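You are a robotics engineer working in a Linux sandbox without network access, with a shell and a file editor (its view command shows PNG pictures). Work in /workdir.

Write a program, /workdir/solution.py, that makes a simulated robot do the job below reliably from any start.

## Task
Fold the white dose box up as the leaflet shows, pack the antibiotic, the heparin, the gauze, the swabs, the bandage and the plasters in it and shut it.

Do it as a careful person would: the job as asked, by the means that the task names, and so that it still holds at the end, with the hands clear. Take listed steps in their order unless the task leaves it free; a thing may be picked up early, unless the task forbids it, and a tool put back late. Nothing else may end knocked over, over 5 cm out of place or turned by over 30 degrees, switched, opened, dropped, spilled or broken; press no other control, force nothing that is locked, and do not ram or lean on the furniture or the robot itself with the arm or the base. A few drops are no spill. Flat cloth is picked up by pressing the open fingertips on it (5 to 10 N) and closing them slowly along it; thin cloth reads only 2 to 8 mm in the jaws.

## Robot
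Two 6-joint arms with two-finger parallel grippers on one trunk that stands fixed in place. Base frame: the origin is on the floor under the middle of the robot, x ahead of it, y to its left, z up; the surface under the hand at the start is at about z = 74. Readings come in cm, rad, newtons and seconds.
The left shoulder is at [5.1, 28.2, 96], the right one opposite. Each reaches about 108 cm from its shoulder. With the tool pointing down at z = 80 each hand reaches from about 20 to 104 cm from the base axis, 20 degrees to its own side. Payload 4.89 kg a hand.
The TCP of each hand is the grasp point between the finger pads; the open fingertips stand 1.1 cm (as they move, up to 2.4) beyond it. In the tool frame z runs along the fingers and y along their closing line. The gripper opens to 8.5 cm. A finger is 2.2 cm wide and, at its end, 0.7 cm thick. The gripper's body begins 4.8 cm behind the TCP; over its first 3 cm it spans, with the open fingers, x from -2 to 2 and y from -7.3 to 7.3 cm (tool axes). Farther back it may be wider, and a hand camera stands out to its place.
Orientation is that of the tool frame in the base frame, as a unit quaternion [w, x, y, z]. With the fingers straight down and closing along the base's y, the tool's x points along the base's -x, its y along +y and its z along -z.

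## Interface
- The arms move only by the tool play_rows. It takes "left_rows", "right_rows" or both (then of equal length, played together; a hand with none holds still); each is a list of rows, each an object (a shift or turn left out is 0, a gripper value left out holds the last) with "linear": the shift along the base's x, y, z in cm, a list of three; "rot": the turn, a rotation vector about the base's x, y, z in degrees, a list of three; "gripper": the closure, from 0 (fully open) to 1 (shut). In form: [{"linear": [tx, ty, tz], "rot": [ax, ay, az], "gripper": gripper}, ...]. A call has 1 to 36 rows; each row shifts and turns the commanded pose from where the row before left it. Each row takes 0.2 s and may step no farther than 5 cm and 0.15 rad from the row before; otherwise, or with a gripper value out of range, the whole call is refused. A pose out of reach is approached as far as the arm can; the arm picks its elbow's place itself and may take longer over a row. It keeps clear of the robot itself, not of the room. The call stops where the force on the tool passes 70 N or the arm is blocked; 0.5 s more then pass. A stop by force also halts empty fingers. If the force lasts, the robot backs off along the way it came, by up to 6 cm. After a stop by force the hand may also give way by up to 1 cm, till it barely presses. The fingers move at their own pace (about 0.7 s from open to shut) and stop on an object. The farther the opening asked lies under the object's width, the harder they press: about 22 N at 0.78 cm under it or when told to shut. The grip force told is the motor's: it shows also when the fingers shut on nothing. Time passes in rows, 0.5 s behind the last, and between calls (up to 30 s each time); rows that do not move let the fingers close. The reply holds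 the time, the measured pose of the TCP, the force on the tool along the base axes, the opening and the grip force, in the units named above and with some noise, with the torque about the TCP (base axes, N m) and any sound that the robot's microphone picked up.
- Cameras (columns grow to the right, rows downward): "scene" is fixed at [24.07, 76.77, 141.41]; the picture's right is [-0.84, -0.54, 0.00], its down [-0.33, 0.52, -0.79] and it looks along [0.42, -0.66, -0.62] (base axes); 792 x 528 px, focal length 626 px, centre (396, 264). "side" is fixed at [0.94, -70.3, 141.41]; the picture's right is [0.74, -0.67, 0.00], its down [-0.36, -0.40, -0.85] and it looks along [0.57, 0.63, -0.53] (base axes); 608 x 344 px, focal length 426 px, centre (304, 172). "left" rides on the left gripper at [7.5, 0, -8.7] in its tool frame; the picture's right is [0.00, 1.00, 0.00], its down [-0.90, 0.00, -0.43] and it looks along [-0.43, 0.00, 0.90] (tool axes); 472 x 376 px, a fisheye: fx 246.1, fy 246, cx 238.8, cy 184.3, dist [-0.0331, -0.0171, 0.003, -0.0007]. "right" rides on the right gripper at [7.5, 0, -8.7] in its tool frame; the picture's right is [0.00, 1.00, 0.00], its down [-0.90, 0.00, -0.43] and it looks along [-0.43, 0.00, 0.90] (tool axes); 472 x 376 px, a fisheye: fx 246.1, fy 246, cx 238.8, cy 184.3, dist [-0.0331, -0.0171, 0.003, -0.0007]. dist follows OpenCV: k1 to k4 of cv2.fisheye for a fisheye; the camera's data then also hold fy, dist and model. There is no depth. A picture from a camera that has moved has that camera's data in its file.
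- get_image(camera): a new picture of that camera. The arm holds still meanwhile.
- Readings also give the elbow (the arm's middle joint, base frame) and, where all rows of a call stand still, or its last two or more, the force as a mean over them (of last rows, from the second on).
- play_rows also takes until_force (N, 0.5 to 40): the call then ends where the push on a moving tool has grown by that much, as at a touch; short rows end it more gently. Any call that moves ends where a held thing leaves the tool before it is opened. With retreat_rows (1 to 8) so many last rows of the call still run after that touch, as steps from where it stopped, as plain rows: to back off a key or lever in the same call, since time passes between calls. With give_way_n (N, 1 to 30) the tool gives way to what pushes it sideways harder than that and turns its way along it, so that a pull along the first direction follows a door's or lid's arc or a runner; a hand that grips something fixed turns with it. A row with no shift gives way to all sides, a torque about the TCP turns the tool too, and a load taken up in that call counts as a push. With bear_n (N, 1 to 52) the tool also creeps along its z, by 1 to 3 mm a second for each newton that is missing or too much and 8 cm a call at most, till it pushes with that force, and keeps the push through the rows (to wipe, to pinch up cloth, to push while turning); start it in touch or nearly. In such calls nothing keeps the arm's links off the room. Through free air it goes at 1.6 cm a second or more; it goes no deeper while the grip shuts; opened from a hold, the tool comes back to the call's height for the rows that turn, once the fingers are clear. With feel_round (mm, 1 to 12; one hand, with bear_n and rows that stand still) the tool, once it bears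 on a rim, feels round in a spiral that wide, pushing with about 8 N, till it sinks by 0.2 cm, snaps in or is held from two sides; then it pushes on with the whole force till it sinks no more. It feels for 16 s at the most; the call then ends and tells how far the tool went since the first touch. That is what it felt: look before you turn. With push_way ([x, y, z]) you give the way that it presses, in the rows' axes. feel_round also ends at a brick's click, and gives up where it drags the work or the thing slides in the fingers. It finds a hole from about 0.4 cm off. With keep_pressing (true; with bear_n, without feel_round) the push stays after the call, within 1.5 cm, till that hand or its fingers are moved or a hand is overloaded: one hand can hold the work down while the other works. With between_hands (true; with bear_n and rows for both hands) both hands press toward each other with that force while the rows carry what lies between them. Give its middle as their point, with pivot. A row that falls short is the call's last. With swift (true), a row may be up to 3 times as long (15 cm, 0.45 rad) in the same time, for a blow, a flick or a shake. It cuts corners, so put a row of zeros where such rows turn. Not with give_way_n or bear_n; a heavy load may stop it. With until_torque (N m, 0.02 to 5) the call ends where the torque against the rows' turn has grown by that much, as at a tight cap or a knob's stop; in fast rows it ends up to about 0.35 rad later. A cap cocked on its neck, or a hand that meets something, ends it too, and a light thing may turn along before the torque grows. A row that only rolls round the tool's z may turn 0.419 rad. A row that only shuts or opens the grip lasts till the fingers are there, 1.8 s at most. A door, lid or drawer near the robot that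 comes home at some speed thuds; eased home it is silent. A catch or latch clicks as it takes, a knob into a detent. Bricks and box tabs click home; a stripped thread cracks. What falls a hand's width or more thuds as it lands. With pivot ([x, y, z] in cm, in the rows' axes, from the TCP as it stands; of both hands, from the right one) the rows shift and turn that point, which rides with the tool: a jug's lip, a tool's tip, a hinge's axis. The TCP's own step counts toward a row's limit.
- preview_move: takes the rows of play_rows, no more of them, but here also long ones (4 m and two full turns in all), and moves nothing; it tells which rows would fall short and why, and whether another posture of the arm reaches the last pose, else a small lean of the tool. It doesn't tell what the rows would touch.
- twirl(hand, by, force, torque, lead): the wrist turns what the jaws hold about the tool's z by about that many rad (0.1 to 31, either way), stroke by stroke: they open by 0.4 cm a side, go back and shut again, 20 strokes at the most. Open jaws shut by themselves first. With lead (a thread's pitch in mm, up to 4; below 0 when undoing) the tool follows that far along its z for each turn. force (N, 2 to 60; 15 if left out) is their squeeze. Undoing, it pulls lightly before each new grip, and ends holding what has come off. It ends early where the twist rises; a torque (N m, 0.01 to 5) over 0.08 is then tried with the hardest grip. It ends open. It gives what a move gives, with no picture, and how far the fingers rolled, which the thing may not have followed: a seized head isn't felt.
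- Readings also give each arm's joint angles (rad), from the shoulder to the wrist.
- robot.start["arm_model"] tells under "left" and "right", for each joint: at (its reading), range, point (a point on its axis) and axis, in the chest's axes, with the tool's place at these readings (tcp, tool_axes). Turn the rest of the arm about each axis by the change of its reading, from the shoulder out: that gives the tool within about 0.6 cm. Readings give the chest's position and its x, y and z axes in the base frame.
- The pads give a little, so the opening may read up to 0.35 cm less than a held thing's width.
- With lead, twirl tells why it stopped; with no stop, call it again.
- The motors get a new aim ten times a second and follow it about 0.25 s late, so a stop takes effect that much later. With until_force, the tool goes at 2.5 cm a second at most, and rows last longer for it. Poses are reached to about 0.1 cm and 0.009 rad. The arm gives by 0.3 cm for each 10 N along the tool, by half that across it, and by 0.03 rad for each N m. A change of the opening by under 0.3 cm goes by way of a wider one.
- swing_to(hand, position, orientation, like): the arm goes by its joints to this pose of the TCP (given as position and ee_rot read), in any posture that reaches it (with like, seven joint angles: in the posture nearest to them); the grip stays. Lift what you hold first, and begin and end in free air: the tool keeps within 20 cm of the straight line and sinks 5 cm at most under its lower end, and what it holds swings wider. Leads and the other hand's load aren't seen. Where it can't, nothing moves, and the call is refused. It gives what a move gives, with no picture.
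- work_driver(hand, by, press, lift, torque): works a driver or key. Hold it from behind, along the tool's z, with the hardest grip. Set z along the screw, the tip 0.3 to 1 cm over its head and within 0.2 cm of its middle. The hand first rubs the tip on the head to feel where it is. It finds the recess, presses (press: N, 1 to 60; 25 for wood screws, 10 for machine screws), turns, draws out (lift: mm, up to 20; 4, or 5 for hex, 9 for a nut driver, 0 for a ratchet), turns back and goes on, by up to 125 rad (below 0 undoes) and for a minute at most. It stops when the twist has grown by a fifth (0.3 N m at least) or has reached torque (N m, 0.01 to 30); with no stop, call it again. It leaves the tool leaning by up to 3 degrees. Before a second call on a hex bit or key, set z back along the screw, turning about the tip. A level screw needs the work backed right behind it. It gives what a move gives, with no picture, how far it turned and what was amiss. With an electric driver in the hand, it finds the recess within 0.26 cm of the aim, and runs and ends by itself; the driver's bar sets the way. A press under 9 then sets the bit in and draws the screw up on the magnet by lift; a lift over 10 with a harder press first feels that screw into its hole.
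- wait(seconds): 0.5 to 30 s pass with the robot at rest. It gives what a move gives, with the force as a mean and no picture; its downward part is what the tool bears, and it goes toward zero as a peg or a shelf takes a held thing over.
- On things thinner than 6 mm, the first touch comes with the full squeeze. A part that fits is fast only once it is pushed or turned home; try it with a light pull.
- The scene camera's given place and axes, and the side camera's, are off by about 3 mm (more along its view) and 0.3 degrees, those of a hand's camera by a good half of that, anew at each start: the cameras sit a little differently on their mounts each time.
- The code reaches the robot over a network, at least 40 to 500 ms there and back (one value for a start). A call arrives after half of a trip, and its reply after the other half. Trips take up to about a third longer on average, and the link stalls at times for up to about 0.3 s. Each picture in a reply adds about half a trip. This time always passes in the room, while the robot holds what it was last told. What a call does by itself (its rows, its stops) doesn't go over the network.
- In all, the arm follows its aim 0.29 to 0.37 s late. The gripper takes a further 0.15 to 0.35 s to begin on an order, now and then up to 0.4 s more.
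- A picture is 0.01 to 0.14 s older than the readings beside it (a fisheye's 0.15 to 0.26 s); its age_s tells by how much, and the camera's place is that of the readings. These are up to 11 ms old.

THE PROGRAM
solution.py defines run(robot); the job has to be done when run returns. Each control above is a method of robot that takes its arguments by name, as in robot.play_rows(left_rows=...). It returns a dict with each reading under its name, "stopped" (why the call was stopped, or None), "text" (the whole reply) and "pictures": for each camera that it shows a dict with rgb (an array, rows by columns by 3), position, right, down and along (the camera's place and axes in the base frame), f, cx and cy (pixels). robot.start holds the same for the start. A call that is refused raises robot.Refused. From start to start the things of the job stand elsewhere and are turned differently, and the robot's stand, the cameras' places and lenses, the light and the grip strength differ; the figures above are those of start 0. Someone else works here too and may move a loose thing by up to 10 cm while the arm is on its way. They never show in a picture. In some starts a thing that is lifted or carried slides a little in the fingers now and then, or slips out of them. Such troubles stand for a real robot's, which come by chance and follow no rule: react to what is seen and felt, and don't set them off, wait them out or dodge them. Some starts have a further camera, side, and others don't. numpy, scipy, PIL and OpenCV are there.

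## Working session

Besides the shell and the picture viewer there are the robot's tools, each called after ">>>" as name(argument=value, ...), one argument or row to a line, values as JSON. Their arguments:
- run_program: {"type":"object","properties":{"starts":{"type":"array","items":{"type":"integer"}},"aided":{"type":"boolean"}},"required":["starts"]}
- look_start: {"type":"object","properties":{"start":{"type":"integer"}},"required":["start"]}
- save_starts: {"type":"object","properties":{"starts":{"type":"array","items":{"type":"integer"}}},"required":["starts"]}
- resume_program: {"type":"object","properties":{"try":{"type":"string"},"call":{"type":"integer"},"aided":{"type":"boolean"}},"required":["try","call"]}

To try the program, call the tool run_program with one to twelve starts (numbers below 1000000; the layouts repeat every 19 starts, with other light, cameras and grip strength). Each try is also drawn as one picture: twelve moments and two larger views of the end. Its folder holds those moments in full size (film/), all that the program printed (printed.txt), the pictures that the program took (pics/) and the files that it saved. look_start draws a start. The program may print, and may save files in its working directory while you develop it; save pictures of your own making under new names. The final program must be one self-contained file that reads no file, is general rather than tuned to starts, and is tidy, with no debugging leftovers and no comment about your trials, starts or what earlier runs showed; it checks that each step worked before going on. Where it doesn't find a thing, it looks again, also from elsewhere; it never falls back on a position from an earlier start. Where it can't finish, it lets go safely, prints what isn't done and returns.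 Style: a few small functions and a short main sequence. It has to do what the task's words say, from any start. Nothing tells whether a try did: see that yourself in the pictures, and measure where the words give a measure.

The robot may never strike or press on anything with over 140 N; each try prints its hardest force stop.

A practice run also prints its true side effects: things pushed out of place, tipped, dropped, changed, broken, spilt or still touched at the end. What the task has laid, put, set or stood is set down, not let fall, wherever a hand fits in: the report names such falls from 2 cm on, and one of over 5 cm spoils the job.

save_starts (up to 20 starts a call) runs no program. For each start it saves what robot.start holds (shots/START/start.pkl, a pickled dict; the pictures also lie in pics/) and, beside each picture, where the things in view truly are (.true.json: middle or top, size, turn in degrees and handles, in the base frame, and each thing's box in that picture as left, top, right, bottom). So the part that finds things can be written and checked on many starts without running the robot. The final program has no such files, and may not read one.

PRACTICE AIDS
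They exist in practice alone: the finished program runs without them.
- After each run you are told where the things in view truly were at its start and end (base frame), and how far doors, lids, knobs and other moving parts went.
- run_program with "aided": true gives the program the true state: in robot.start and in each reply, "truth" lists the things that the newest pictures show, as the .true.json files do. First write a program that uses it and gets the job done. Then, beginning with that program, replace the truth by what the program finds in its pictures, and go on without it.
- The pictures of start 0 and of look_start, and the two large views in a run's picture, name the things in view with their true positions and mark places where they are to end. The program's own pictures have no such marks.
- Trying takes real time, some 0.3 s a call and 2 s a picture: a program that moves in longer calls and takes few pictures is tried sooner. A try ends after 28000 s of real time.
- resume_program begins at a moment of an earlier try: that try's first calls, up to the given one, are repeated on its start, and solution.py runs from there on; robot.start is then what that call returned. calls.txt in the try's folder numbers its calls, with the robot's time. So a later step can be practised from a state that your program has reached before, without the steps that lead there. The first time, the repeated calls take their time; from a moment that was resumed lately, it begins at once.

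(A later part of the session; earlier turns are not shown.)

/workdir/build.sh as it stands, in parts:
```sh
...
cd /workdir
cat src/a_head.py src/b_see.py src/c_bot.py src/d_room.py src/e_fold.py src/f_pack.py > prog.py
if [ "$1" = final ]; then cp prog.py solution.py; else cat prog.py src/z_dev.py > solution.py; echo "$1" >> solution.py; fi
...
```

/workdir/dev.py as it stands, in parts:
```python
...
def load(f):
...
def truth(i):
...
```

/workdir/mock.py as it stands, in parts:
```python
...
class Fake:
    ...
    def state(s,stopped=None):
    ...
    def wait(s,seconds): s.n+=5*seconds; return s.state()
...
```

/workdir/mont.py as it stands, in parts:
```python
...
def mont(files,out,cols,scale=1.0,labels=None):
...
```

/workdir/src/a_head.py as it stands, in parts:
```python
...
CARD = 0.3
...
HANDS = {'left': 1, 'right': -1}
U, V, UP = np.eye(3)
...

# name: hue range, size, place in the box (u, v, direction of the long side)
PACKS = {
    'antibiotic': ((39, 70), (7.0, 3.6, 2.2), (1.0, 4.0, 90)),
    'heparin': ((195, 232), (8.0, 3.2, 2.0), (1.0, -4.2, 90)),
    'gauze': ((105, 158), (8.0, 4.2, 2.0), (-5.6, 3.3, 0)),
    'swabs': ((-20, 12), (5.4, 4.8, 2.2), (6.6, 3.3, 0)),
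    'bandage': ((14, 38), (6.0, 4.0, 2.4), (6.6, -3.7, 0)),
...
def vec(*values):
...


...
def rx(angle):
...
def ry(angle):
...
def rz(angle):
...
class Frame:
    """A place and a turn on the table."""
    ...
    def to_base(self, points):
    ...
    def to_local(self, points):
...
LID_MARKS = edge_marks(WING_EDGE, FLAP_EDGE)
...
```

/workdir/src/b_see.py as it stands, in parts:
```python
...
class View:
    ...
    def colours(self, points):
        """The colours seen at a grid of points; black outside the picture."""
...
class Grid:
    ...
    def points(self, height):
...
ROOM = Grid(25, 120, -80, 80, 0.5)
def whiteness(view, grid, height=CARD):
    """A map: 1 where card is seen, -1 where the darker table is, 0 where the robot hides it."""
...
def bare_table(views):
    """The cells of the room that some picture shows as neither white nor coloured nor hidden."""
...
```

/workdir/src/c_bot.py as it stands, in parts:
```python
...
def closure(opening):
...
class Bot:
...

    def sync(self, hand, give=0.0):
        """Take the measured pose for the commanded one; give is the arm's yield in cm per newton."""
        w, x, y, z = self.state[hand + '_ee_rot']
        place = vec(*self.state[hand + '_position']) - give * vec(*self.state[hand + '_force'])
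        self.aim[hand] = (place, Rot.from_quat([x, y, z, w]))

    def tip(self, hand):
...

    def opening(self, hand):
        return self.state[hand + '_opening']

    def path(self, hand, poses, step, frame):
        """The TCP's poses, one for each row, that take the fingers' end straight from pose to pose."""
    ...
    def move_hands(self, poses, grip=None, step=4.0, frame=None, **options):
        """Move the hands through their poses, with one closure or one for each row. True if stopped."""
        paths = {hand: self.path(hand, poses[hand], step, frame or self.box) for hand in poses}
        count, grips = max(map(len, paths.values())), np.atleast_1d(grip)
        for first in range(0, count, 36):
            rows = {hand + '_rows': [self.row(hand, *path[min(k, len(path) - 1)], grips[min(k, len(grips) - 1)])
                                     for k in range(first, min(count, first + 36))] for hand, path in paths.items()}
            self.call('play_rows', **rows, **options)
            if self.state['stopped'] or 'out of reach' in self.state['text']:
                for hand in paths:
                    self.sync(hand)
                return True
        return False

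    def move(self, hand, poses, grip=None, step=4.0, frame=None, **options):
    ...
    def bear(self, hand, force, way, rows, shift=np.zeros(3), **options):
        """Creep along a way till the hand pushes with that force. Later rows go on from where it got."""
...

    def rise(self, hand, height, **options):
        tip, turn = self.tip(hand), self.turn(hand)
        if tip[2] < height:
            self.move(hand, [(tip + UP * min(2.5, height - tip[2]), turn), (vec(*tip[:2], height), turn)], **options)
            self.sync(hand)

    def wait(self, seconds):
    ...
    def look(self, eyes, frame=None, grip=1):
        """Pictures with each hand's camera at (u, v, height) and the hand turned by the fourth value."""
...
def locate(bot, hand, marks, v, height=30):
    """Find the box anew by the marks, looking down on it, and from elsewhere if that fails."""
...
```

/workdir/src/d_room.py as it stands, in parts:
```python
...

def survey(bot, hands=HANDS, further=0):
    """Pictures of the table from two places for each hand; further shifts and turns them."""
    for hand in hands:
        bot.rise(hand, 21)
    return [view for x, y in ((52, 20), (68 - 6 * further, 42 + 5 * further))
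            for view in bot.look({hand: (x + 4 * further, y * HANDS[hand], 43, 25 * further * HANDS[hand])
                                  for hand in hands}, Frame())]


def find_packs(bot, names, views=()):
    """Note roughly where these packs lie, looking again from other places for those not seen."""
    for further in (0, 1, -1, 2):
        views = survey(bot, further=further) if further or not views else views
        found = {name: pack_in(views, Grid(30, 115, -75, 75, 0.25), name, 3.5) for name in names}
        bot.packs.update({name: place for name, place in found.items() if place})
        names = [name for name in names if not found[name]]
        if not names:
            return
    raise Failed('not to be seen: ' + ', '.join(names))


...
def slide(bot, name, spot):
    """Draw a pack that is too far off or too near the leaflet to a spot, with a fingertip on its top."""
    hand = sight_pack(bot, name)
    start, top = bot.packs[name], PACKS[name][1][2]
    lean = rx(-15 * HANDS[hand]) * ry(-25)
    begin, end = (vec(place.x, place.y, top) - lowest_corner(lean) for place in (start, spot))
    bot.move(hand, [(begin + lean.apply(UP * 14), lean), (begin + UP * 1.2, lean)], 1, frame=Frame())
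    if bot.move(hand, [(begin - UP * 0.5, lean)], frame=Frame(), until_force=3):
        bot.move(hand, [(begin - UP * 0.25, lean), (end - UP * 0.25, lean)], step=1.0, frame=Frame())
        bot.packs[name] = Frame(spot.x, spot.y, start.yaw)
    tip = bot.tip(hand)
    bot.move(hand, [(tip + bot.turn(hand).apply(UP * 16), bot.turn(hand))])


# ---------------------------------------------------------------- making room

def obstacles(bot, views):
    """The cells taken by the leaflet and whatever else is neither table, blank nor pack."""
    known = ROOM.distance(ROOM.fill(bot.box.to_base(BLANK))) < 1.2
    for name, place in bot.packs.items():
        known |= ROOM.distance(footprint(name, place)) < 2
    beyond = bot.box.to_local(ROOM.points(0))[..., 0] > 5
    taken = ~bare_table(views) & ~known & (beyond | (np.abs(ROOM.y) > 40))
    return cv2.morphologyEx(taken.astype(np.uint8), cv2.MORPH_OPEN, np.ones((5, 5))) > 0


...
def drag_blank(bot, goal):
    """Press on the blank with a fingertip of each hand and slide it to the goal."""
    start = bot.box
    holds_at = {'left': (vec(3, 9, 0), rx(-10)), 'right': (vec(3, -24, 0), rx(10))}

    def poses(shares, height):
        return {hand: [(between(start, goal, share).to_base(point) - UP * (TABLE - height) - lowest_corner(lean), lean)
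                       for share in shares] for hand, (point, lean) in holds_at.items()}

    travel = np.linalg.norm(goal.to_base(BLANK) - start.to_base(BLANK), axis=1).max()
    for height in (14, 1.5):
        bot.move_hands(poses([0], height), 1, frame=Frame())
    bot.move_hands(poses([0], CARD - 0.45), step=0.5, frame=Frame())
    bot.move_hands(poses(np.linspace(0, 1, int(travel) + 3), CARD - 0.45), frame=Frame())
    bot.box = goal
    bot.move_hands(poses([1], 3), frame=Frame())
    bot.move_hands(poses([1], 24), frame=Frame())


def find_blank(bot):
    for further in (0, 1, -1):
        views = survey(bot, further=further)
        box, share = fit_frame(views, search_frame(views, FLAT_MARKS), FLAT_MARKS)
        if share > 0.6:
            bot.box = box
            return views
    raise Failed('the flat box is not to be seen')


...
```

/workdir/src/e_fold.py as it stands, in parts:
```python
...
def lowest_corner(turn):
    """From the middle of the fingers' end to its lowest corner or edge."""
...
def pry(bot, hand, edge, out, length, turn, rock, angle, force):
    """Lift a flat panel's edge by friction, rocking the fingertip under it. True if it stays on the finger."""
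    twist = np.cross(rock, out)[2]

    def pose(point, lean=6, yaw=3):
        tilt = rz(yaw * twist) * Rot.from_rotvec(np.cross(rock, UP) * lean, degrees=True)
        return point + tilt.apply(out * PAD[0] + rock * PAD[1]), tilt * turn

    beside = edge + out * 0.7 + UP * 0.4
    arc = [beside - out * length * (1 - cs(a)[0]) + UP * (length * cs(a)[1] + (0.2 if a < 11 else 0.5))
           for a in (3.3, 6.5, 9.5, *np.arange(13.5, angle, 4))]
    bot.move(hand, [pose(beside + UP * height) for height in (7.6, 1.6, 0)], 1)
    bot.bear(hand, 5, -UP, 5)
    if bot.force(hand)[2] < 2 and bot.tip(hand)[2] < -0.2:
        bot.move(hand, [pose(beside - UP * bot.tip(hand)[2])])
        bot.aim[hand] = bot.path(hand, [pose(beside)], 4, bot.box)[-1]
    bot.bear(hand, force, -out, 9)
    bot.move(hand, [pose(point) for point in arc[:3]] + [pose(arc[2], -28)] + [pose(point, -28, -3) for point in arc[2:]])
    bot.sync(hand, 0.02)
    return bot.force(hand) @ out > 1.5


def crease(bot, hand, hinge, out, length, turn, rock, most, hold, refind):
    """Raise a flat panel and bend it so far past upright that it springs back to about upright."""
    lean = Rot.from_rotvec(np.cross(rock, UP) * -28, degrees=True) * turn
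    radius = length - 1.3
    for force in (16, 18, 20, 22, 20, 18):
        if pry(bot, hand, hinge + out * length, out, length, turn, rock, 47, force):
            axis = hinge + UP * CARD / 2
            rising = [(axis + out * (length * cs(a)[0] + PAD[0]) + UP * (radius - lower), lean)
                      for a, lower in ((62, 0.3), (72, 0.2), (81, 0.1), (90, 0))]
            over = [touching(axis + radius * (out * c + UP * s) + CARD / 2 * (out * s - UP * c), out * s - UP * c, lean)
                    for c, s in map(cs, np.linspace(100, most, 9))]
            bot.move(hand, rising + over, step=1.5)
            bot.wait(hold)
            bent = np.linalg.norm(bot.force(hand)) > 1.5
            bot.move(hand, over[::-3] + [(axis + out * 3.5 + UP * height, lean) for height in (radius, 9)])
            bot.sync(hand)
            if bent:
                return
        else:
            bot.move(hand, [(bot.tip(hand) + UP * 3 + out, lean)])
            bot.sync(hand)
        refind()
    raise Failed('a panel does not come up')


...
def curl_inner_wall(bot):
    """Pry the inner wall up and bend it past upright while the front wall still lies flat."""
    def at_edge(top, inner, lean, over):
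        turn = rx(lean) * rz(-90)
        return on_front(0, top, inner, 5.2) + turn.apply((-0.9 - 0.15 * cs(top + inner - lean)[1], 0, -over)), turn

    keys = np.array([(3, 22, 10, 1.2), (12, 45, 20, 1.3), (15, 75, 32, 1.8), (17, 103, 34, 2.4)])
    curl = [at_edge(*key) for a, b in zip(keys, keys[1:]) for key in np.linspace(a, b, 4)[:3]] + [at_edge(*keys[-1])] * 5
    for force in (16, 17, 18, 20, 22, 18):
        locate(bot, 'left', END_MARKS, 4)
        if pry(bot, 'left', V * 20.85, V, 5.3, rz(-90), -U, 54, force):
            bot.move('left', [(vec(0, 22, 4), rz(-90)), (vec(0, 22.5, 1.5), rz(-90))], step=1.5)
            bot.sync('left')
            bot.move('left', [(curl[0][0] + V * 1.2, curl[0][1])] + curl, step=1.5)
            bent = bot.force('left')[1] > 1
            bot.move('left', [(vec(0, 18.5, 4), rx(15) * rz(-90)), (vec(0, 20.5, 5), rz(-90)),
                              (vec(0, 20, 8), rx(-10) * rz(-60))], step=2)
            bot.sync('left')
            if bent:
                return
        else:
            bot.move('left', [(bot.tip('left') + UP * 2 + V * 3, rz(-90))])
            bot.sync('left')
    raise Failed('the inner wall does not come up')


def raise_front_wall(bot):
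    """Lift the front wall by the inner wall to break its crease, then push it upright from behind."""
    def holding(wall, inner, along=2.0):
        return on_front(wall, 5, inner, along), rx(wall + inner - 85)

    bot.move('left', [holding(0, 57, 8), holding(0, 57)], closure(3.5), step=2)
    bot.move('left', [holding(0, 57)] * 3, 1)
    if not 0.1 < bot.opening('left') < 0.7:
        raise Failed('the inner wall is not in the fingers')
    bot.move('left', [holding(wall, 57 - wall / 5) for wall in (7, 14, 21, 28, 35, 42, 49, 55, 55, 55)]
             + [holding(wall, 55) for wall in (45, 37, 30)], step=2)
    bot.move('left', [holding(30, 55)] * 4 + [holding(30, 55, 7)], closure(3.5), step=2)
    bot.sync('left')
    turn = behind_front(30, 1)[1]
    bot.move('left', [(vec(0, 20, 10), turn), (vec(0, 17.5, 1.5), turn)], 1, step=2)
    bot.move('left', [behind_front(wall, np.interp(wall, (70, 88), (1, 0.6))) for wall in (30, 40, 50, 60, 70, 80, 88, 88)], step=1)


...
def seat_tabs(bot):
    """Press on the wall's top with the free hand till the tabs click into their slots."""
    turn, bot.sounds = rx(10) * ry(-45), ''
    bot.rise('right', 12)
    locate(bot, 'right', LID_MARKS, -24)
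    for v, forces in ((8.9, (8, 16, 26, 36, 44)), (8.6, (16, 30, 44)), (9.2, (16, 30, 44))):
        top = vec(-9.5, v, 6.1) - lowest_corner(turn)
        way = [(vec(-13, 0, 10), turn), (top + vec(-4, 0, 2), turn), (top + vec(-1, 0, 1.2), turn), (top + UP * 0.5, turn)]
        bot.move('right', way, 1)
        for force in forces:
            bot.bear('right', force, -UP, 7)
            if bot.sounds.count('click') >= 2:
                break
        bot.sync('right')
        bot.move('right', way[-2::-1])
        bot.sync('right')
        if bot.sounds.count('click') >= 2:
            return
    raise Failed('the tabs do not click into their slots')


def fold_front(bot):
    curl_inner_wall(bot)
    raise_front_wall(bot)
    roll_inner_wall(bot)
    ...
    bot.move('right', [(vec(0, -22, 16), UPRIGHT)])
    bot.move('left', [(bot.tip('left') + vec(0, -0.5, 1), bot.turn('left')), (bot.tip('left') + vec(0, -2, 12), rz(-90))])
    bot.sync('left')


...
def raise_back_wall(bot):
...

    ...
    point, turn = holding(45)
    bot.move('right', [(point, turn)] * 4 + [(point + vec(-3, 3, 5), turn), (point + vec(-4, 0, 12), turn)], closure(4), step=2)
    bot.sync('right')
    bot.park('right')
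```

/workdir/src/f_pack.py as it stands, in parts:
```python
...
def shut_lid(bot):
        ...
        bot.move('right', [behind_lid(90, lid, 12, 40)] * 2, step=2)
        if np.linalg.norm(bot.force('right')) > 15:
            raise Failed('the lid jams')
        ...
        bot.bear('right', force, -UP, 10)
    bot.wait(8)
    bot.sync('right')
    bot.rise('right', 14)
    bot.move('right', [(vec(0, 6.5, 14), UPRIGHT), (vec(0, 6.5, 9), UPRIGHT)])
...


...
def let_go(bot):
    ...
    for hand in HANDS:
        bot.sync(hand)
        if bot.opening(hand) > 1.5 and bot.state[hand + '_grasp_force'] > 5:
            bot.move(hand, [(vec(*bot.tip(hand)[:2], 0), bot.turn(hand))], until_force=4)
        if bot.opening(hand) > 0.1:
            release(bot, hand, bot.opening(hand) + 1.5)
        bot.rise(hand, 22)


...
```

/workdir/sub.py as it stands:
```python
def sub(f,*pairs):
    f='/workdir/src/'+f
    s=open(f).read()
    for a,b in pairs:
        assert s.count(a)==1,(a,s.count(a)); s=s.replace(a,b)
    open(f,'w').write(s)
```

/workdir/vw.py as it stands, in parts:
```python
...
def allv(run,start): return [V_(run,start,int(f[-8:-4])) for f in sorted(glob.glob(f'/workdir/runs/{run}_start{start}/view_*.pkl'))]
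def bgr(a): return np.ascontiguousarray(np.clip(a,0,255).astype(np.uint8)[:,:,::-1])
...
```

```bash
cd /workdir && python3 - <<'E'
from sub import sub
sub('c_bot.py',
('''    def sync(self, hand, give=0.0):
        """Take the measured pose for the commanded one; give is the arm's yield in cm per newton."""
        w, x, y, z = self.state[hand + '_ee_rot']
        place = vec(*self.state[hand + '_position']) - give * vec(*self.state[hand + '_force'])
        self.aim[hand] = (place, Rot.from_quat([x, y, z, w]))
''','''    def sync(self, hand):
        """Take the measured pose for the one that the next row starts from."""
        w, x, y, z = self.state[hand + '_ee_rot']
        self.aim[hand] = (vec(*self.state[hand + '_position']), Rot.from_quat([x, y, z, w]))
'''),
('''    def opening(self, hand):''','''    def load(self, hand):
        return np.linalg.norm(self.force(hand))

    def opening(self, hand):'''),
('''            if self.state['stopped'] or 'out of reach' in self.state['text']:
                for hand in paths:
                    self.sync(hand)
                return True
        return False
''','''            stopped = bool(self.state['stopped']) or 'out of reach' in self.state['text']
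            for hand in paths:
                if stopped or self.load(hand) < 2.5:
                    self.sync(hand)
            if stopped:
                break
        return stopped
'''),
('''    def rise(self, hand, height, **options):
        tip, turn = self.tip(hand), self.turn(hand)
        if tip[2] < height:
            self.move(hand, [(tip + UP * min(2.5, height - tip[2]), turn), (vec(*tip[:2], height), turn)], **options)
            self.sync(hand)
''','''    def rise(self, hand, height):
        """Go straight up; a hand that was pressing springs part of the way and needs a second move."""
        for _ in range(3):
            self.sync(hand)
            tip, turn = self.tip(hand), self.turn(hand)
            if tip[2] < height - 1:
                self.move(hand, [(tip + UP * min(2.5, height - tip[2]), turn), (vec(*tip[:2], height), turn)])
'''),
)
sub('e_fold.py',
('''        bot.move(hand, [pose(beside - UP * bot.tip(hand)[2])])
        bot.aim[hand] = bot.path(hand, [pose(beside)], 4, bot.box)[-1]
    bot.bear(hand, force, -out, 9)
''','''        bot.sync(hand)
        bot.move(hand, [pose(beside - UP * 0.35)])
    bot.bear(hand, force, -out, 9)
    bot.aim[hand] = bot.path(hand, [pose(beside)], 4, bot.box)[-1]
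'''),
('''    bot.sync(hand, 0.02)
    return bot.force(hand) @ out > 1.5
''','''    bot.sync(hand)
    bot.aim[hand] = (bot.aim[hand][0] - 0.02 * bot.box.turn.apply(bot.force(hand)), bot.aim[hand][1])
    return bot.force(hand) @ out > 1.5
'''),
('''            bent = np.linalg.norm(bot.force(hand)) > 1.5
            bot.move(hand, over[::-3] + [(axis + out * 3.5 + UP * height, lean) for height in (radius, 9)])
            bot.sync(hand)
''','''            bent = bot.load(hand) > 1.5
            bot.move(hand, over[::-3] + [(axis + out * 3.5 + UP * height, lean) for height in (radius, 9)])
'''),
('''            bot.move(hand, [(bot.tip(hand) + UP * 3 + out, lean)])
            bot.sync(hand)
''','''            bot.move(hand, [(bot.tip(hand) + UP * 3 + out, lean)])
'''),
('''(vec(0, 22.5, 1.5), rz(-90))], step=1.5)
            bot.sync('left')
''','''(vec(0, 22.5, 1.5), rz(-90))], step=1.5)
'''),
('''rx(-10) * rz(-60))], step=2)
            bot.sync('left')
''','''rx(-10) * rz(-60))], step=2)
'''),
('''UP * 2 + V * 3, rz(-90))])
            bot.sync('left')
''','''UP * 2 + V * 3, rz(-90))])
'''),
('''closure(3.5), step=2)
    bot.sync('left')
''','''closure(3.5), step=2)
'''),
('''    turn, bot.sounds = rx(10) * ry(-45), ''
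    bot.rise('right', 12)
    locate(bot, 'right', LID_MARKS, -24)
    for v, forces in ((8.9, (8, 16, 26, 36, 44)), (8.6, (16, 30, 44)), (9.2, (16, 30, 44))):
        top = vec(-9.5, v, 6.1) - lowest_corner(turn)
        way = [(vec(-13, 0, 10), turn), (top + vec(-4, 0, 2), turn), (top + vec(-1, 0, 1.2), turn), (top + UP * 0.5, turn)]
        bot.move('right', way, 1)
        for force in forces:
            bot.bear('right', force, -UP, 7)
            if bot.sounds.count('click') >= 2:
                break
        bot.sync('right')
        bot.move('right', way[-2::-1])
        bot.sync('right')
''','''    turn, bot.sounds = rz(15) * ry(-48), ''
    for v in (8.8, 8.5, 9.1, 8.7):
        locate(bot, 'right', LID_MARKS, -24)
        top = vec(-9.5, v, 6.1) - lowest_corner(turn)
        way = [(vec(-13, 0, 10), turn), (top + vec(-4, 0, 2), turn), (top + vec(-1, 0, 1.2), turn), (top + UP * 0.5, turn)]
        bot.move('right', way, 1)
        for force in (8, 16, 26, 36, 44):
            bot.bear('right', force, -UP, 7)
            if bot.sounds.count('click') >= 2:
                break
        bot.rise('right', 9)
        bot.move('right', way[1::-1])
'''),
('''    bot.move('left', [(bot.tip('left') + vec(0, -0.5, 1), bot.turn('left')), (bot.tip('left') + vec(0, -2, 12), rz(-90))])
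    bot.sync('left')
''','''    bot.move('left', [(bot.tip('left') + vec(0, -0.5, 1), bot.turn('left')), (bot.tip('left') + vec(0, -2, 12), rz(-90))])
'''),
('''closure(4), step=2)
    bot.sync('right')
''','''closure(4), step=2)
'''),
)
sub('f_pack.py',("np.linalg.norm(bot.force('right')) > 15","bot.load('right') > 15"),("""    bot.wait(8)
    bot.sync('right')
""","""    bot.wait(8)
"""))
sub('d_room.py',
('''def survey(bot, hands=HANDS, further=0):
    """Pictures of the table from two places for each hand; further shifts and turns them."""
    for hand in hands:
        bot.rise(hand, 21)
    return [view for x, y in ((52, 20), (68 - 6 * further, 42 + 5 * further))
            for view in bot.look({hand: (x + 4 * further, y * HANDS[hand], 43, 25 * further * HANDS[hand])
                                  for hand in hands}, Frame())]
''','''def survey(bot, eyes):
    """Pictures of the table from these places (x, y, turn) of the left hand and their mirror images."""
    for hand in HANDS:
        bot.rise(hand, 21)
    return [view for x, y, turn in eyes
            for view in bot.look({hand: (x, y * side, 43, turn * side) for hand, side in HANDS.items()}, Frame())]
'''),
('''    for further in (0, 1, -1, 2):
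        views = survey(bot, further=further) if further or not views else views
''','''    for eyes in SURVEYS:
        views = views if views and eyes is SURVEYS[0] else survey(bot, eyes)
'''),
('''    for further in (0, 1, -1):
        views = survey(bot, further=further)
''','''    for eyes in SURVEYS:
        views = survey(bot, eyes)
'''),
('''    if bot.move(hand, [(begin - UP * 0.5, lean)], frame=Frame(), until_force=3):
        bot.move(hand, [(begin - UP * 0.25, lean), (end - UP * 0.25, lean)], step=1.0, frame=Frame())
        bot.packs[name] = Frame(spot.x, spot.y, start.yaw)
    tip = bot.tip(hand)
''','''    if bot.move(hand, [(begin - UP * 0.5, lean)], frame=Frame(), until_force=3):
        bot.bear(hand, 8, -UP, 4)
        bot.sync(hand)
        here = Frame().to_local(bot.box.to_base(bot.tip(hand)))
        bot.move(hand, [(here + end - begin, lean)], step=1.0, frame=Frame(), bear_n=8, push_way=[0, 0, -1])
        bot.packs[name] = Frame(spot.x, spot.y, start.yaw)
    bot.rise(hand, 5)
    tip = bot.tip(hand)
'''),
('''    beyond = bot.box.to_local(ROOM.points(0))[..., 0] > 5
    taken = ~bare_table(views) & ~known & (beyond | (np.abs(ROOM.y) > 40))
    return cv2.morphologyEx(taken.astype(np.uint8), cv2.MORPH_OPEN, np.ones((5, 5))) > 0
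''','''    white = np.any([whiteness(view, ROOM, 0) > 0 for view in views], axis=0)
    taken = white & ~bare_table(views) & ~known & (ROOM.x > bot.box.x + 8) & (np.abs(ROOM.y) < 50)
    return np.maximum.accumulate(cv2.morphologyEx(taken.astype(np.uint8), cv2.MORPH_OPEN, np.ones((3, 3))) > 0)
'''),
('''"""The cells taken by the leaflet and whatever else is neither table, blank nor pack."""''','''"""The cells taken by the leaflet, which stands beyond the blank, and those behind it."""'''),
('''    bot.move_hands(poses([0], CARD - 0.45), step=0.5, frame=Frame())
    bot.move_hands(poses(np.linspace(0, 1, int(travel) + 3), CARD - 0.45), frame=Frame())
    bot.box = goal
    bot.move_hands(poses([1], 3), frame=Frame())
    bot.move_hands(poses([1], 24), frame=Frame())
''','''    bot.move_hands(poses([0], CARD + 0.3), frame=Frame())
    for shares in ([0] * 6, np.linspace(0, 1, min(36, int(travel) + 3))):
        bot.move_hands(poses(shares, CARD + 0.3), frame=Frame(), bear_n=14, push_way=[0, 0, -1])
    bot.box = goal
    for hand in HANDS:
        bot.rise(hand, 21)
'''),
)
sub('a_head.py',('''# name: hue range''','''# Where the left camera looks from (x, y, turn): first, and when that has not shown everything.
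SURVEYS = [[(52, 20, 0), (68, 42, 0)], [(42, 36, 20), (76, 52, 10)], [(66, 20, 20), (56, 58, -15)], [(50, 50, 40), (76, 34, 35)]]

# name: hue range'''))
E
./build.sh "DEV={'truth':1}"; cat mock.py | head -70; cat > t3.py <<'E'
from vw import *
from dev import truth
ims=[]
for s in (0,5,9,14,16,6):
    vs=[v for v in allv('043',s) if 'find_blank' in v.d['caller']][4:8]
    class B: pass
    b=B(); b.box=Frame(*vs[0].d['box']); T=truth(s); b.packs={k:Frame(*T[k]['centre'][:2],T[k]['yaw']) for k in PACKS}
    mos=np.zeros((*ROOM.x.shape,3),np.float32)
    for v in vs:
        c=v.colours(ROOM.points(0)); w=whiteness(v,ROOM,0)
        m=(w<0)|((w>0)&(mos.sum(2)==0)); mos[m]=c[m]
    im=bgr(mos); t=obstacles(b,vs); 
    cont,_=cv2.findContours(t.astype(np.uint8),cv2.RETR_LIST,cv2.CHAIN_APPROX_NONE); cv2.drawContours(im,cont,-1,(0,0,255),1)
    ims.append(im[::-1,::-1].copy())
mont(ims,'v/a.png',3,1.5,['0','5','9','14','16','6'])
E
python3 t3.py
```

```text
1076 prog.py
"""offline dry run: reach and arm-arm clearance of the fold steps for a given box pose"""
import sys, numpy as np, kin
exec(open('prog.py').read())
class Fake:
    class Refused(Exception): pass
    def __init__(s):
        s.arm={h:kin.Arm(h) for h in HANDS}; s.o={h:0 for h in HANDS}; s.p={};s.R={}; s.rep={}; s.n=0; s.calls=0; s.held=0.27
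        for h in HANDS:
            s.p[h]=vec(68,42*HANDS[h],106); s.R[h]=DOWN; kin.put(s.arm[h],(68,42*HANDS[h],0),vec(0,0,29.6),UPRIGHT)
        s.start=s.state()
    def state(s,stopped=None):
        d={'stopped':stopped,'text':'heard: click, click'}
        for h in HANDS:
            x,y,z,w=s.R[h].as_quat(); d.update({h+'_position':list(s.p[h]),h+'_ee_rot':[w,x,y,z],h+'_force':[0,2,3],h+'_opening':max(s.o[h],s.held),h+'_grasp_force':0})
        return d
    def tag(s):
        f=sys._getframe(2); out=[]
        while f and len(out)<3:
            if f.f_code.co_name not in('call','move','move_hands','bear','hold_down','<lambda>','go','<module>','<listcomp>'): out.append(f'{f.f_code.co_name}:{f.f_lineno}')
            f=f.f_back
        return '<'.join(out)
    def play_rows(s,left_rows=None,right_rows=None,**kw):
        R={h:r for h,r in(('left',left_rows),('right',right_rows)) if r}; tag=s.tag(); s.calls+=1
        n=len(next(iter(R.values()))); assert all(len(r)==n<=36 for r in R.values()); s.n+=n+3
        for k in range(n):
            e=0
            for h,r in R.items():
                row=r[k]; d=vec(*row.get('linear',(0,0,0))); w=vec(*row.get('rot',(0,0,0)))
                assert np.linalg.norm(d)<=5 and np.radians(np.linalg.norm(w))<=0.15,(tag,d,w)
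                if kw.get('push_way',[0,0,0])[2]==-0.95 : d=d+vec(0,1.1,-3.6)/n
                s.p[h]=s.p[h]+d; s.R[h]=Rot.from_rotvec(w,degrees=True)*s.R[h]
                if 'gripper' in row: s.o[h]=8.5*(1-row['gripper'])
                e=max(e,s.arm[h].ik(s.p[h],s.R[h].as_matrix()))
            if e>0.5 and not s.rep.get('first'): s.rep['first']=(0,(99,),(99,)); print('first miss',tag,list(R),{h:(s.p[h].round(),s.arm[h].q.round(2)) for h in R})
            if k%3==2 or k==n-1:
                c=kin.clearance(s.arm['left'].caps(s.o['left']),s.arm['right'].caps(s.o['right']))
                low=min(((P[:,2]-r).min()-74,N[(P[:,2]-r).argmin()]) for h in R for P,r,N in[kin.pts([x for x in s.arm[h].caps(s.o[h]) if x[0] not in('pad','foll')])])
                old=s.rep.get(tag,(0,(99,),(99,))); s.rep[tag]=(max(old[0],e),min(old[1],c),min(old[2],low))
        return s.state('F' if 'until_force' in kw and('set_down' in tag or 'slide' in tag) else None)
    def wait(s,seconds): s.n+=5*seconds; return s.state()
Bot.view=lambda s,h:None
fit_frame=lambda v,f,m:(f,1)
_pry=pry
def pry(*a): _pry(*a); return True
holds=lambda *a:True
lies_in_box=lambda *a:True
pack_in=lambda v,g,name,s:BOT.packs[name]
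def dry(box,steps,lim=5):
    global BOT
    r=Fake(); bot=BOT=Bot(r); bot.box=Frame(*box)
    bot.packs={n:Frame(*p) for n,p in zip(PACKS,[(50,35,80),(88,40,-85),(70,55,0),(50,-40,85),(88,-45,-85),(65,-58,30)])}
    for st in steps:
        try: st(bot)
        except Failed as e: print('failed',e)
    print(box,'time',r.n*0.2,'calls',r.calls)
    for t,(e,c,l) in r.rep.items():
        if e>0.15 or c[0]<lim or l[0]<1.5: print('  ',t,'REACH %.1f'%e if e>0.15 else '',*c,*(('LOW %.1f'%l[0],l[1]) if l[0]<1.5 else ()))
if __name__=='__main__':
    def cal(bot):
        for height, turn in ((38, -80), (30, 0), (38, 80)): bot.look({'left': (-3, 9, height, turn), 'right': (-3, -25, height, turn)})
    for box in eval(sys.argv[1]):
        dry(box,[survey,cal,survey,lambda b:drag_blank(b,b.box),survey]+[s for _,s in STEPS[1:]],float(sys.argv[2]) if len(sys.argv)>2 else 5)
```

View /workdir/v/a.png

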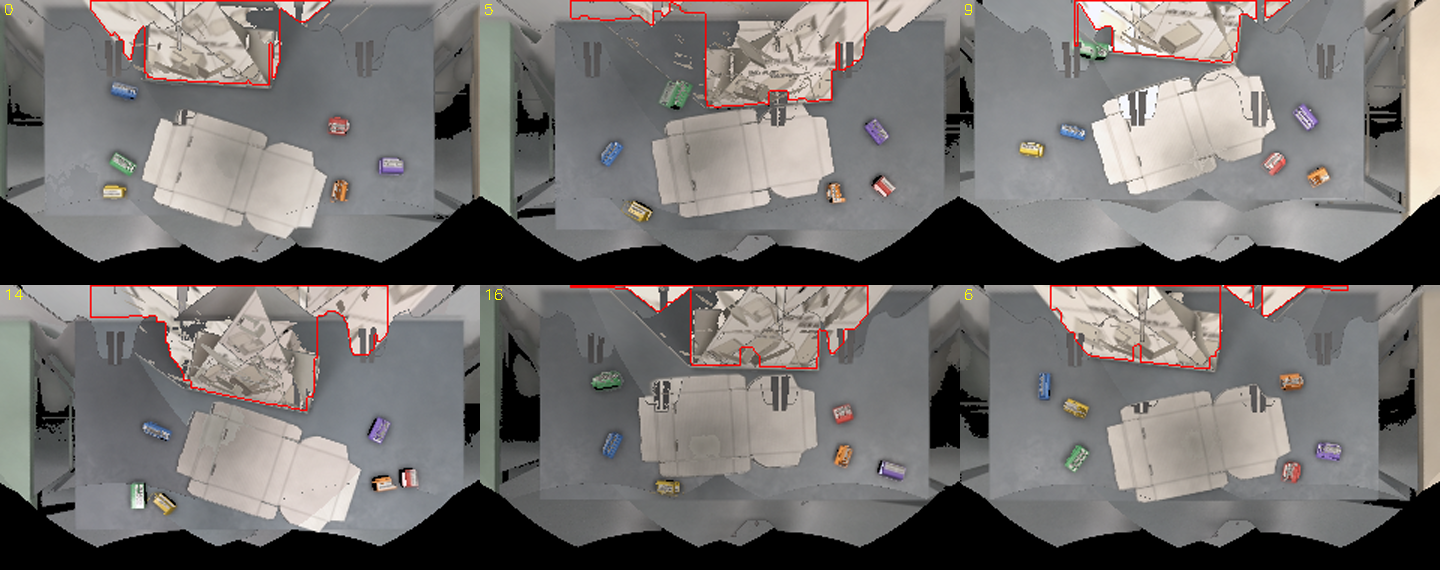

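```bash
cd /workdir && sed -i 's/\[survey,cal,survey,lambda b:drag_blank(b,b.box),survey\]/[lambda b:[survey(b,e) for e in SURVEYS],cal,lambda b:drag_blank(b,b.box),lambda b:survey(b,SURVEYS[0])]/' mock.py && python3 mock.py "[(70,4,0),(60,10,0),(66,0,0)]" 3
```

```text
failed the lid does not stay shut
(70, 4, 0) time 568.8000000000001 calls 243
   crease:764<crease_lid:923<dry:53  2.6 cam coup
failed the lid does not stay shut
(60, 10, 0) time 570.6 calls 243
   crease:764<crease_lid:923<dry:53  2.6 cam coup
failed the lid does not stay shut
(66, 0, 0) time 568.6 calls 243
   crease:764<crease_lid:923<dry:53  2.6 cam coup
```

>>> run_program(
  starts=[16,6,0,5],
  aided=true,
)

```text
start 16: the program ran to its end; ended at 680 s after 320 calls; force stops 0; side effects: none; picture: runs/044_start16/film.png
truly, at the start (base frame, cm): white dose box middle [72.7, 5.6, 74.1], turned -176.0 degrees; antibiotic middle [52.3, 17.0, 75.1], turned 84.0 degrees; white dose box inside top [72.7, 5.5, 74.3], turned -176.0 degrees; heparin middle [66.3, 35.7, 75.0], turned -27.0 degrees; gauze middle [87.0, 37.4, 75.0], turned -80.0 degrees; swabs middle [76.4, -41.2, 75.1], turned -72.0 degrees; bandage middle [62.8, -41.4, 75.2], turned 161.0 degrees; plasters middle [58.0, -57.0, 74.9], turned -107.0 degrees; white dose box right lid wing middle [61.5, -19.6, 74.1], turned to 0.0 degrees (shut 90.0, open 0.0); white dose box right front ear middle [58.2, 17.0, 74.1], turned to -0.0 degrees (shut 90.0, open 0.0); white dose box right side middle [58.9, 4.8, 74.1], turned to 0.0 degrees (shut 90.0, open 0.0); white dose box right back ear middle [59.7, -7.4, 74.1], turned to 0.0 degrees (shut 90.0, open 0.0); white dose box lid flap middle [74.9, -29.8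, 74.1], turned to 0.0 degrees (shut 90.0, open 0.0); white dose box lid middle [74.2, -18.4, 74.1], turned to 0.0 degrees (shut 90.0, open 0.0); white dose box front wall middle [72.0, 17.9, 74.1], turned to -0.0 degrees (shut 90.0, open 0.0); white dose box wall top middle [71.8, 20.9, 74.1], turned to -0.0 degrees (shut 90.0, open 0.0)
truly, at the end (base frame, cm): white dose box middle [71.3, 6.3, 74.1], turned -179.0 degrees; antibiotic middle [72.3, 10.2, 75.4], turned -89.0 degrees; white dose box inside top [71.3, 6.2, 74.3], turned -179.0 degrees; heparin middle [72.5, 2.2, 75.3], turned -89.0 degrees; gauze middle [65.4, 9.3, 75.3], turned 1.0 degrees; swabs middle [77.7, 9.8, 75.4], turned 1.0 degrees; bandage middle [77.8, 2.7, 75.5], turned -179.0 degrees; plasters middle [65.8, 2.6, 75.2], turned -179.0 degrees; white dose box wall top middle [71.2, 15.7, 79.5], turned to 77.7 degrees (shut 90.0, open 0.0); white dose box lid flap middle [71.2, 14.8, 78.2], turned to 89.5 degrees (shut 90.0, open 0.0); white dose box front wall middle [71.2, 16.0, 76.8], turned to 89.6 degrees (shut 90.0, open 0.0); white dose box right front ear middle [62.9, 15.5, 76.8], turned to 89.6 degrees (shut 90.0, open 0.0); white dose box inner wall middle [71.2, 15.3, 77.0], turned to 101.3 degrees (shut 90.0, open 0.0); white dose box left front ear middle [79.3, 15.8, 76.7], turned to 89.6 degrees (shut 90.0, open 0.0); white dose box lid middle [71.3, 5.6, 79.9], turned to 89.6 degrees (shut 90.0, open 0.0); white dose box right lid wing middle [60.6, 5.9, 77.8], turned to 88.7 degrees (shut 90.0, open 0.0)
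truly, parts that move: white dose box right lid wing turns from 90 (shut) to 0 (open) degrees: 0 at the start, 0 to 167 on the way, 88.7 at the end; white dose box right front ear turns from 90 (shut) to 0 (open) degrees: -0 at the start, -9.5 to 161.9 on the way, 89.6 at the end; white dose box right side turns from 90 (shut) to 0 (open) degrees: 0 at the start, 0 to 139.2 on the way, 89.5 at the end; white dose box right back ear turns from 90 (shut) to 0 (open) degrees: 0 at the start, -9.5 to 161.3 on the way, 89.1 at the end; white dose box lid flap turns from 90 (shut) to 0 (open) degrees: 0 at the start, 0 to 155.9 on the way, 89.5 at the end; white dose box lid turns from 90 (shut) to 0 (open) degrees: 0 at the start, -1.1 to 94 on the way, 89.6 at the end; white dose box front wall turns from 90 (shut) to 0 (open) degrees: -0 at the start, -0.1 to 90.6 on the way, 89.6 at the end; white dose box wall top turns from 90 (shut) to 0 (open) degrees: -0 at the start, -0 to 80.4 on the way, 77.7 at the end
Stopped: the lid does not stay shut. Not done: shut the lid.

start 6: the program ran to its end; ended at 642 s after 332 calls; force stops 0; side effects: none; picture: runs/044_start6/film.png
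truly, at the start (base frame, cm): white dose box middle [66.0, 8.3, 74.1], turned -169.0 degrees; antibiotic middle [78.4, 40.9, 75.1], turned 67.0 degrees; white dose box inside top [66.1, 8.1, 74.3], turned -169.0 degrees; heparin middle [85.5, 51.2, 75.0], turned -3.0 degrees; gauze middle [62.2, 40.7, 75.0], turned 143.0 degrees; swabs middle [57.5, -30.9, 75.1], turned -11.0 degrees; bandage middle [86.9, -30.9, 75.2], turned 95.0 degrees; plasters middle [64.2, -43.0, 74.9], turned -99.0 degrees; white dose box lid middle [70.7, -15.4, 74.1], turned to 0.0 degrees (shut 90.0, open 0.0); white dose box right lid wing middle [58.2, -18.2, 74.1], turned to 0.0 degrees (shut 90.0, open 0.0); white dose box lid flap middle [72.9, -26.6, 74.1], turned to 0.0 degrees (shut 90.0, open 0.0); white dose box back wall middle [68.4, -3.8, 74.1], turned to -0.0 degrees (shut 90.0, open 0.0); white dose box right back ear middle [54.8, -6.4, 74.1], turned to 0.0 degrees (shut 90.0, open 0.0); white dose box right front ear middle [50.1, 17.6, 74.1], turned to -0.0 degrees (shut 90.0, open 0.0); white dose box inner wall middle [62.5, 26.2, 74.1], turned to -0.0 degrees (shut 90.0, open 0.0); white dose box wall top middle [63.1, 23.3, 74.1], turned to -0.0 degrees (shut 90.0, open 0.0)
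truly, at the end (base frame, cm): white dose box middle [71.9, 38.8, 74.1], turned 174.0 degrees; antibiotic middle [73.3, 41.4, 75.4], turned -96.0 degrees; white dose box inside top [71.9, 38.6, 74.3], turned 174.0 degrees; heparin middle [72.2, 33.3, 75.3], turned -96.0 degrees; gauze middle [66.7, 41.4, 75.3], turned 173.0 degrees; swabs middle [78.6, 40.2, 75.4], turned -6.0 degrees; bandage middle [77.9, 33.7, 75.5], turned 174.0 degrees; plasters middle [65.9, 35.1, 75.2], turned 174.0 degrees; white dose box lid flap middle [68.4, 6.9, 81.7], turned to 88.6 degrees (shut 90.0, open 0.0); white dose box left lid wing middle [79.6, 14.2, 79.3], turned to 99.0 degrees (shut 90.0, open 0.0); white dose box lid middle [69.3, 15.1, 77.2], turned to 6.9 degrees (shut 90.0, open 0.0); white dose box right lid wing middle [58.6, 16.5, 79.3], turned to 89.1 degrees (shut 90.0, open 0.0); white dose box left back ear middle [79.0, 28.5, 76.8], turned to 87.5 degrees (shut 90.0, open 0.0); white dose box back wall middle [70.6, 26.5, 74.5], turned to 7.9 degrees (shut 90.0, open 0.0); white dose box right back ear middle [62.7, 30.4, 76.9], turned to 89.1 degrees (shut 90.0, open 0.0); white dose box left side middle [83.0, 37.5, 76.8], turned to 90.9 degrees (shut 90.0, open 0.0)
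truly, parts that move: white dose box lid turns from 90 (shut) to 0 (open) degrees: 0 at the start, -2.4 to 49.8 on the way, 6.9 at the end; white dose box right lid wing turns from 90 (shut) to 0 (open) degrees: 0 at the start, 0 to 168 on the way, 89.1 at the end; white dose box lid flap turns from 90 (shut) to 0 (open) degrees: 0 at the start, 0 to 154.5 on the way, 88.6 at the end; white dose box back wall turns from 90 (shut) to 0 (open) degrees: -0 at the start, -0.2 to 29.6 on the way, 7.9 at the end; white dose box right back ear turns from 90 (shut) to 0 (open) degrees: 0 at the start, -9.9 to 162.3 on the way, 89.1 at the end; white dose box right front ear turns from 90 (shut) to 0 (open) degrees: -0 at the start, -9.9 to 162.4 on the way, 89.6 at the end; white dose box inner wall turns from 90 (shut) to 0 (open) degrees: -0 at the start, -0 to 123.3 on the way, 100.7 at the end; white dose box wall top turns from 90 (shut) to 0 (open) degrees: -0 at the start, -0 to 80.9 on the way, 78.4 at the end
Stopped: the lid jams. Not done: shut the lid.

start 0: the program ran to its end; ended at 751 s after 362 calls; force stops 0; side effects: none; picture: runs/044_start0/film.png
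truly, at the start (base frame, cm): white dose box middle [63.8, 9.6, 74.1], turned 163.0 degrees; antibiotic middle [55.8, 41.5, 75.1], turned 90.0 degrees; white dose box inside top [63.8, 9.4, 74.3], turned 163.0 degrees; heparin middle [88.8, 38.4, 75.0], turned -105.0 degrees; gauze middle [65.1, 38.9, 75.0], turned -122.0 degrees; swabs middle [77.2, -33.1, 75.1], turned 83.0 degrees; bandage middle [56.0, -33.6, 75.2], turned -12.0 degrees; plasters middle [64.1, -50.2, 74.9], turned -92.0 degrees; white dose box right front ear middle [54.3, 25.4, 74.1], turned to -0.0 degrees (shut 90.0, open 0.0); white dose box wall top middle [68.4, 24.2, 74.1], turned to -0.0 degrees (shut 90.0, open 0.0); white dose box front wall middle [67.5, 21.3, 74.1], turned to -0.0 degrees (shut 90.0, open 0.0); white dose box inner wall middle [69.3, 27.0, 74.1], turned to -0.0 degrees (shut 90.0, open 0.0); white dose box lid middle [56.6, -13.5, 74.1], turned to 0.0 degrees (shut 90.0, open 0.0); white dose box lid flap middle [53.2, -24.3, 74.1], turned to 0.0 degrees (shut 90.0, open 0.0); white dose box right lid wing middle [44.3, -10.0, 74.1], turned to 0.0 degrees (shut 90.0, open 0.0); white dose box right side middle [50.7, 13.7, 74.1], turned to 0.0 degrees (shut 90.0, open 0.0)
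truly, at the end (base frame, cm): white dose box middle [68.2, 38.6, 74.1], turned 171.0 degrees; antibiotic middle [69.4, 41.0, 75.4], turned 81.0 degrees; white dose box inside top [68.2, 38.4, 74.3], turned 171.0 degrees; heparin middle [68.3, 33.6, 75.3], turned 81.0 degrees; gauze middle [62.8, 41.6, 75.3], turned 172.0 degrees; swabs middle [75.0, 39.7, 75.4], turned -8.0 degrees; bandage middle [73.8, 33.2, 75.5], turned -9.0 degrees; plasters middle [62.0, 35.0, 75.2], turned 171.0 degrees; white dose box lid flap middle [63.0, 6.9, 81.6], turned to 88.5 degrees (shut 90.0, open 0.0); white dose box left lid wing middle [74.6, 13.6, 79.3], turned to 99.1 degrees (shut 90.0, open 0.0); white dose box lid middle [64.4, 15.1, 77.2], turned to 7.0 degrees (shut 90.0, open 0.0); white dose box right lid wing middle [53.8, 17.0, 79.3], turned to 88.7 degrees (shut 90.0, open 0.0); white dose box left back ear middle [74.8, 28.0, 76.8], turned to 88.5 degrees (shut 90.0, open 0.0); white dose box back wall middle [66.2, 26.4, 74.5], turned to 7.6 degrees (shut 90.0, open 0.0); white dose box right back ear middle [58.6, 30.6, 76.8], turned to 88.6 degrees (shut 90.0, open 0.0); white dose box left side middle [79.2, 36.8, 76.8], turned to 89.2 degrees (shut 90.0, open 0.0)
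truly, parts that move: white dose box right front ear turns from 90 (shut) to 0 (open) degrees: -0 at the start, -10.7 to 161.6 on the way, 89.6 at the end; white dose box wall top turns from 90 (shut) to 0 (open) degrees: -0 at the start, -0 to 80.3 on the way, 77.5 at the end; white dose box front wall turns from 90 (shut) to 0 (open) degrees: -0 at the start, -0.1 to 90.7 on the way, 89.6 at the end; white dose box inner wall turns from 90 (shut) to 0 (open) degrees: -0 at the start, -0 to 123.2 on the way, 101.6 at the end; white dose box lid turns from 90 (shut) to 0 (open) degrees: 0 at the start, -2.4 to 50.3 on the way, 7 at the end; white dose box lid flap turns from 90 (shut) to 0 (open) degrees: 0 at the start, 0 to 153.8 on the way, 88.5 at the end; white dose box right lid wing turns from 90 (shut) to 0 (open) degrees: 0 at the start, 0 to 167.8 on the way, 88.7 at the end; white dose box right side turns from 90 (shut) to 0 (open) degrees: 0 at the start, 0 to 139.8 on the way, 89.7 at the end
Stopped: the lid jams. Not done: shut the lid.

start 5: the program ran to its end; ended at 776 s after 380 calls; force stops 0; side effects: none; picture: runs/044_start5/film.png
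truly, at the start (base frame, cm): white dose box middle [65.4, 0.4, 74.1], turned -171.0 degrees; antibiotic middle [49.4, 26.1, 75.1], turned -119.0 degrees; white dose box inside top [65.4, 0.3, 74.3], turned -171.0 degrees; heparin middle [68.4, 36.0, 75.0], turned -37.0 degrees; gauze middle [87.4, 14.0, 75.0], turned -25.0 degrees; swabs middle [57.9, -54.1, 75.1], turned -134.0 degrees; bandage middle [55.3, -38.3, 75.2], turned 8.0 degrees; plasters middle [75.6, -52.1, 74.9], turned -142.0 degrees; white dose box lid flap middle [71.1, -34.6, 74.1], turned to 0.0 degrees (shut 90.0, open 0.0); white dose box lid middle [69.2, -23.4, 74.1], turned to 0.0 degrees (shut 90.0, open 0.0); white dose box right front ear middle [49.8, 10.3, 74.1], turned to -0.0 degrees (shut 90.0, open 0.0); white dose box front wall middle [63.4, 12.6, 74.1], turned to -0.0 degrees (shut 90.0, open 0.0); white dose box wall top middle [62.9, 15.6, 74.1], turned to -0.0 degrees (shut 90.0, open 0.0); white dose box right lid wing middle [56.7, -25.8, 74.1], turned to 0.0 degrees (shut 90.0, open 0.0); white dose box inner wall middle [62.5, 18.5, 74.1], turned to -0.0 degrees (shut 90.0, open 0.0); white dose box right side middle [51.7, -1.8, 74.1], turned to 0.0 degrees (shut 90.0, open 0.0)
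truly, at the end (base frame, cm): white dose box middle [62.9, 0.6, 74.1], turned -179.0 degrees; antibiotic middle [63.7, 4.6, 75.4], turned 91.0 degrees; white dose box inside top [62.9, 0.4, 74.3], turned -179.0 degrees; heparin middle [64.1, -3.4, 75.3], turned -89.0 degrees; gauze middle [56.9, 3.8, 75.3], turned 1.0 degrees; swabs middle [69.2, 4.1, 75.4], turned -178.0 degrees; bandage middle [69.5, -3.1, 75.5], turned 1.0 degrees; plasters middle [57.2, -3.3, 75.2], turned -179.0 degrees; white dose box lid flap middle [62.8, 6.2, 88.7], turned to 89.3 degrees (shut 90.0, open 0.0); white dose box wall top middle [62.7, 9.9, 79.5], turned to 80.0 degrees (shut 90.0, open 0.0); white dose box front wall middle [62.7, 10.2, 76.8], turned to 89.6 degrees (shut 90.0, open 0.0); white dose box right front ear middle [54.5, 9.7, 76.8], turned to 89.6 degrees (shut 90.0, open 0.0); white dose box inner wall middle [62.7, 9.5, 77.0], turned to 99.1 degrees (shut 90.0, open 0.0); white dose box left front ear middle [70.9, 10.1, 76.8], turned to 89.6 degrees (shut 90.0, open 0.0); white dose box right lid wing middle [52.2, -1.2, 83.5], turned to 89.7 degrees (shut 90.0, open 0.0); white dose box lid middle [63.0, -2.5, 84.9], turned to 60.4 degrees (shut 90.0, open 0.0)
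truly, parts that move: white dose box lid flap turns from 90 (shut) to 0 (open) degrees: 0 at the start, 0 to 155.3 on the way, 89.3 at the end; white dose box lid turns from 90 (shut) to 0 (open) degrees: 0 at the start, -1.1 to 91.9 on the way, 60.4 at the end; white dose box right front ear turns from 90 (shut) to 0 (open) degrees: -0 at the start, -9.7 to 162.1 on the way, 89.6 at the end; white dose box front wall turns from 90 (shut) to 0 (open) degrees: -0 at the start, -0.1 to 90.6 on the way, 89.6 at the end; white dose box wall top turns from 90 (shut) to 0 (open) degrees: -0 at the start, -0 to 82.5 on the way, 80 at the end; white dose box right lid wing turns from 90 (shut) to 0 (open) degrees: 0 at the start, 0 to 168.1 on the way, 89.7 at the end; white dose box inner wall turns from 90 (shut) to 0 (open) degrees: -0 at the start, -0 to 124 on the way, 99.1 at the end; white dose box right side turns from 90 (shut) to 0 (open) degrees: 0 at the start, 0 to 139.3 on the way, 90.1 at the end
Stopped: the lid does not stay shut. Not done: shut the lid.
```

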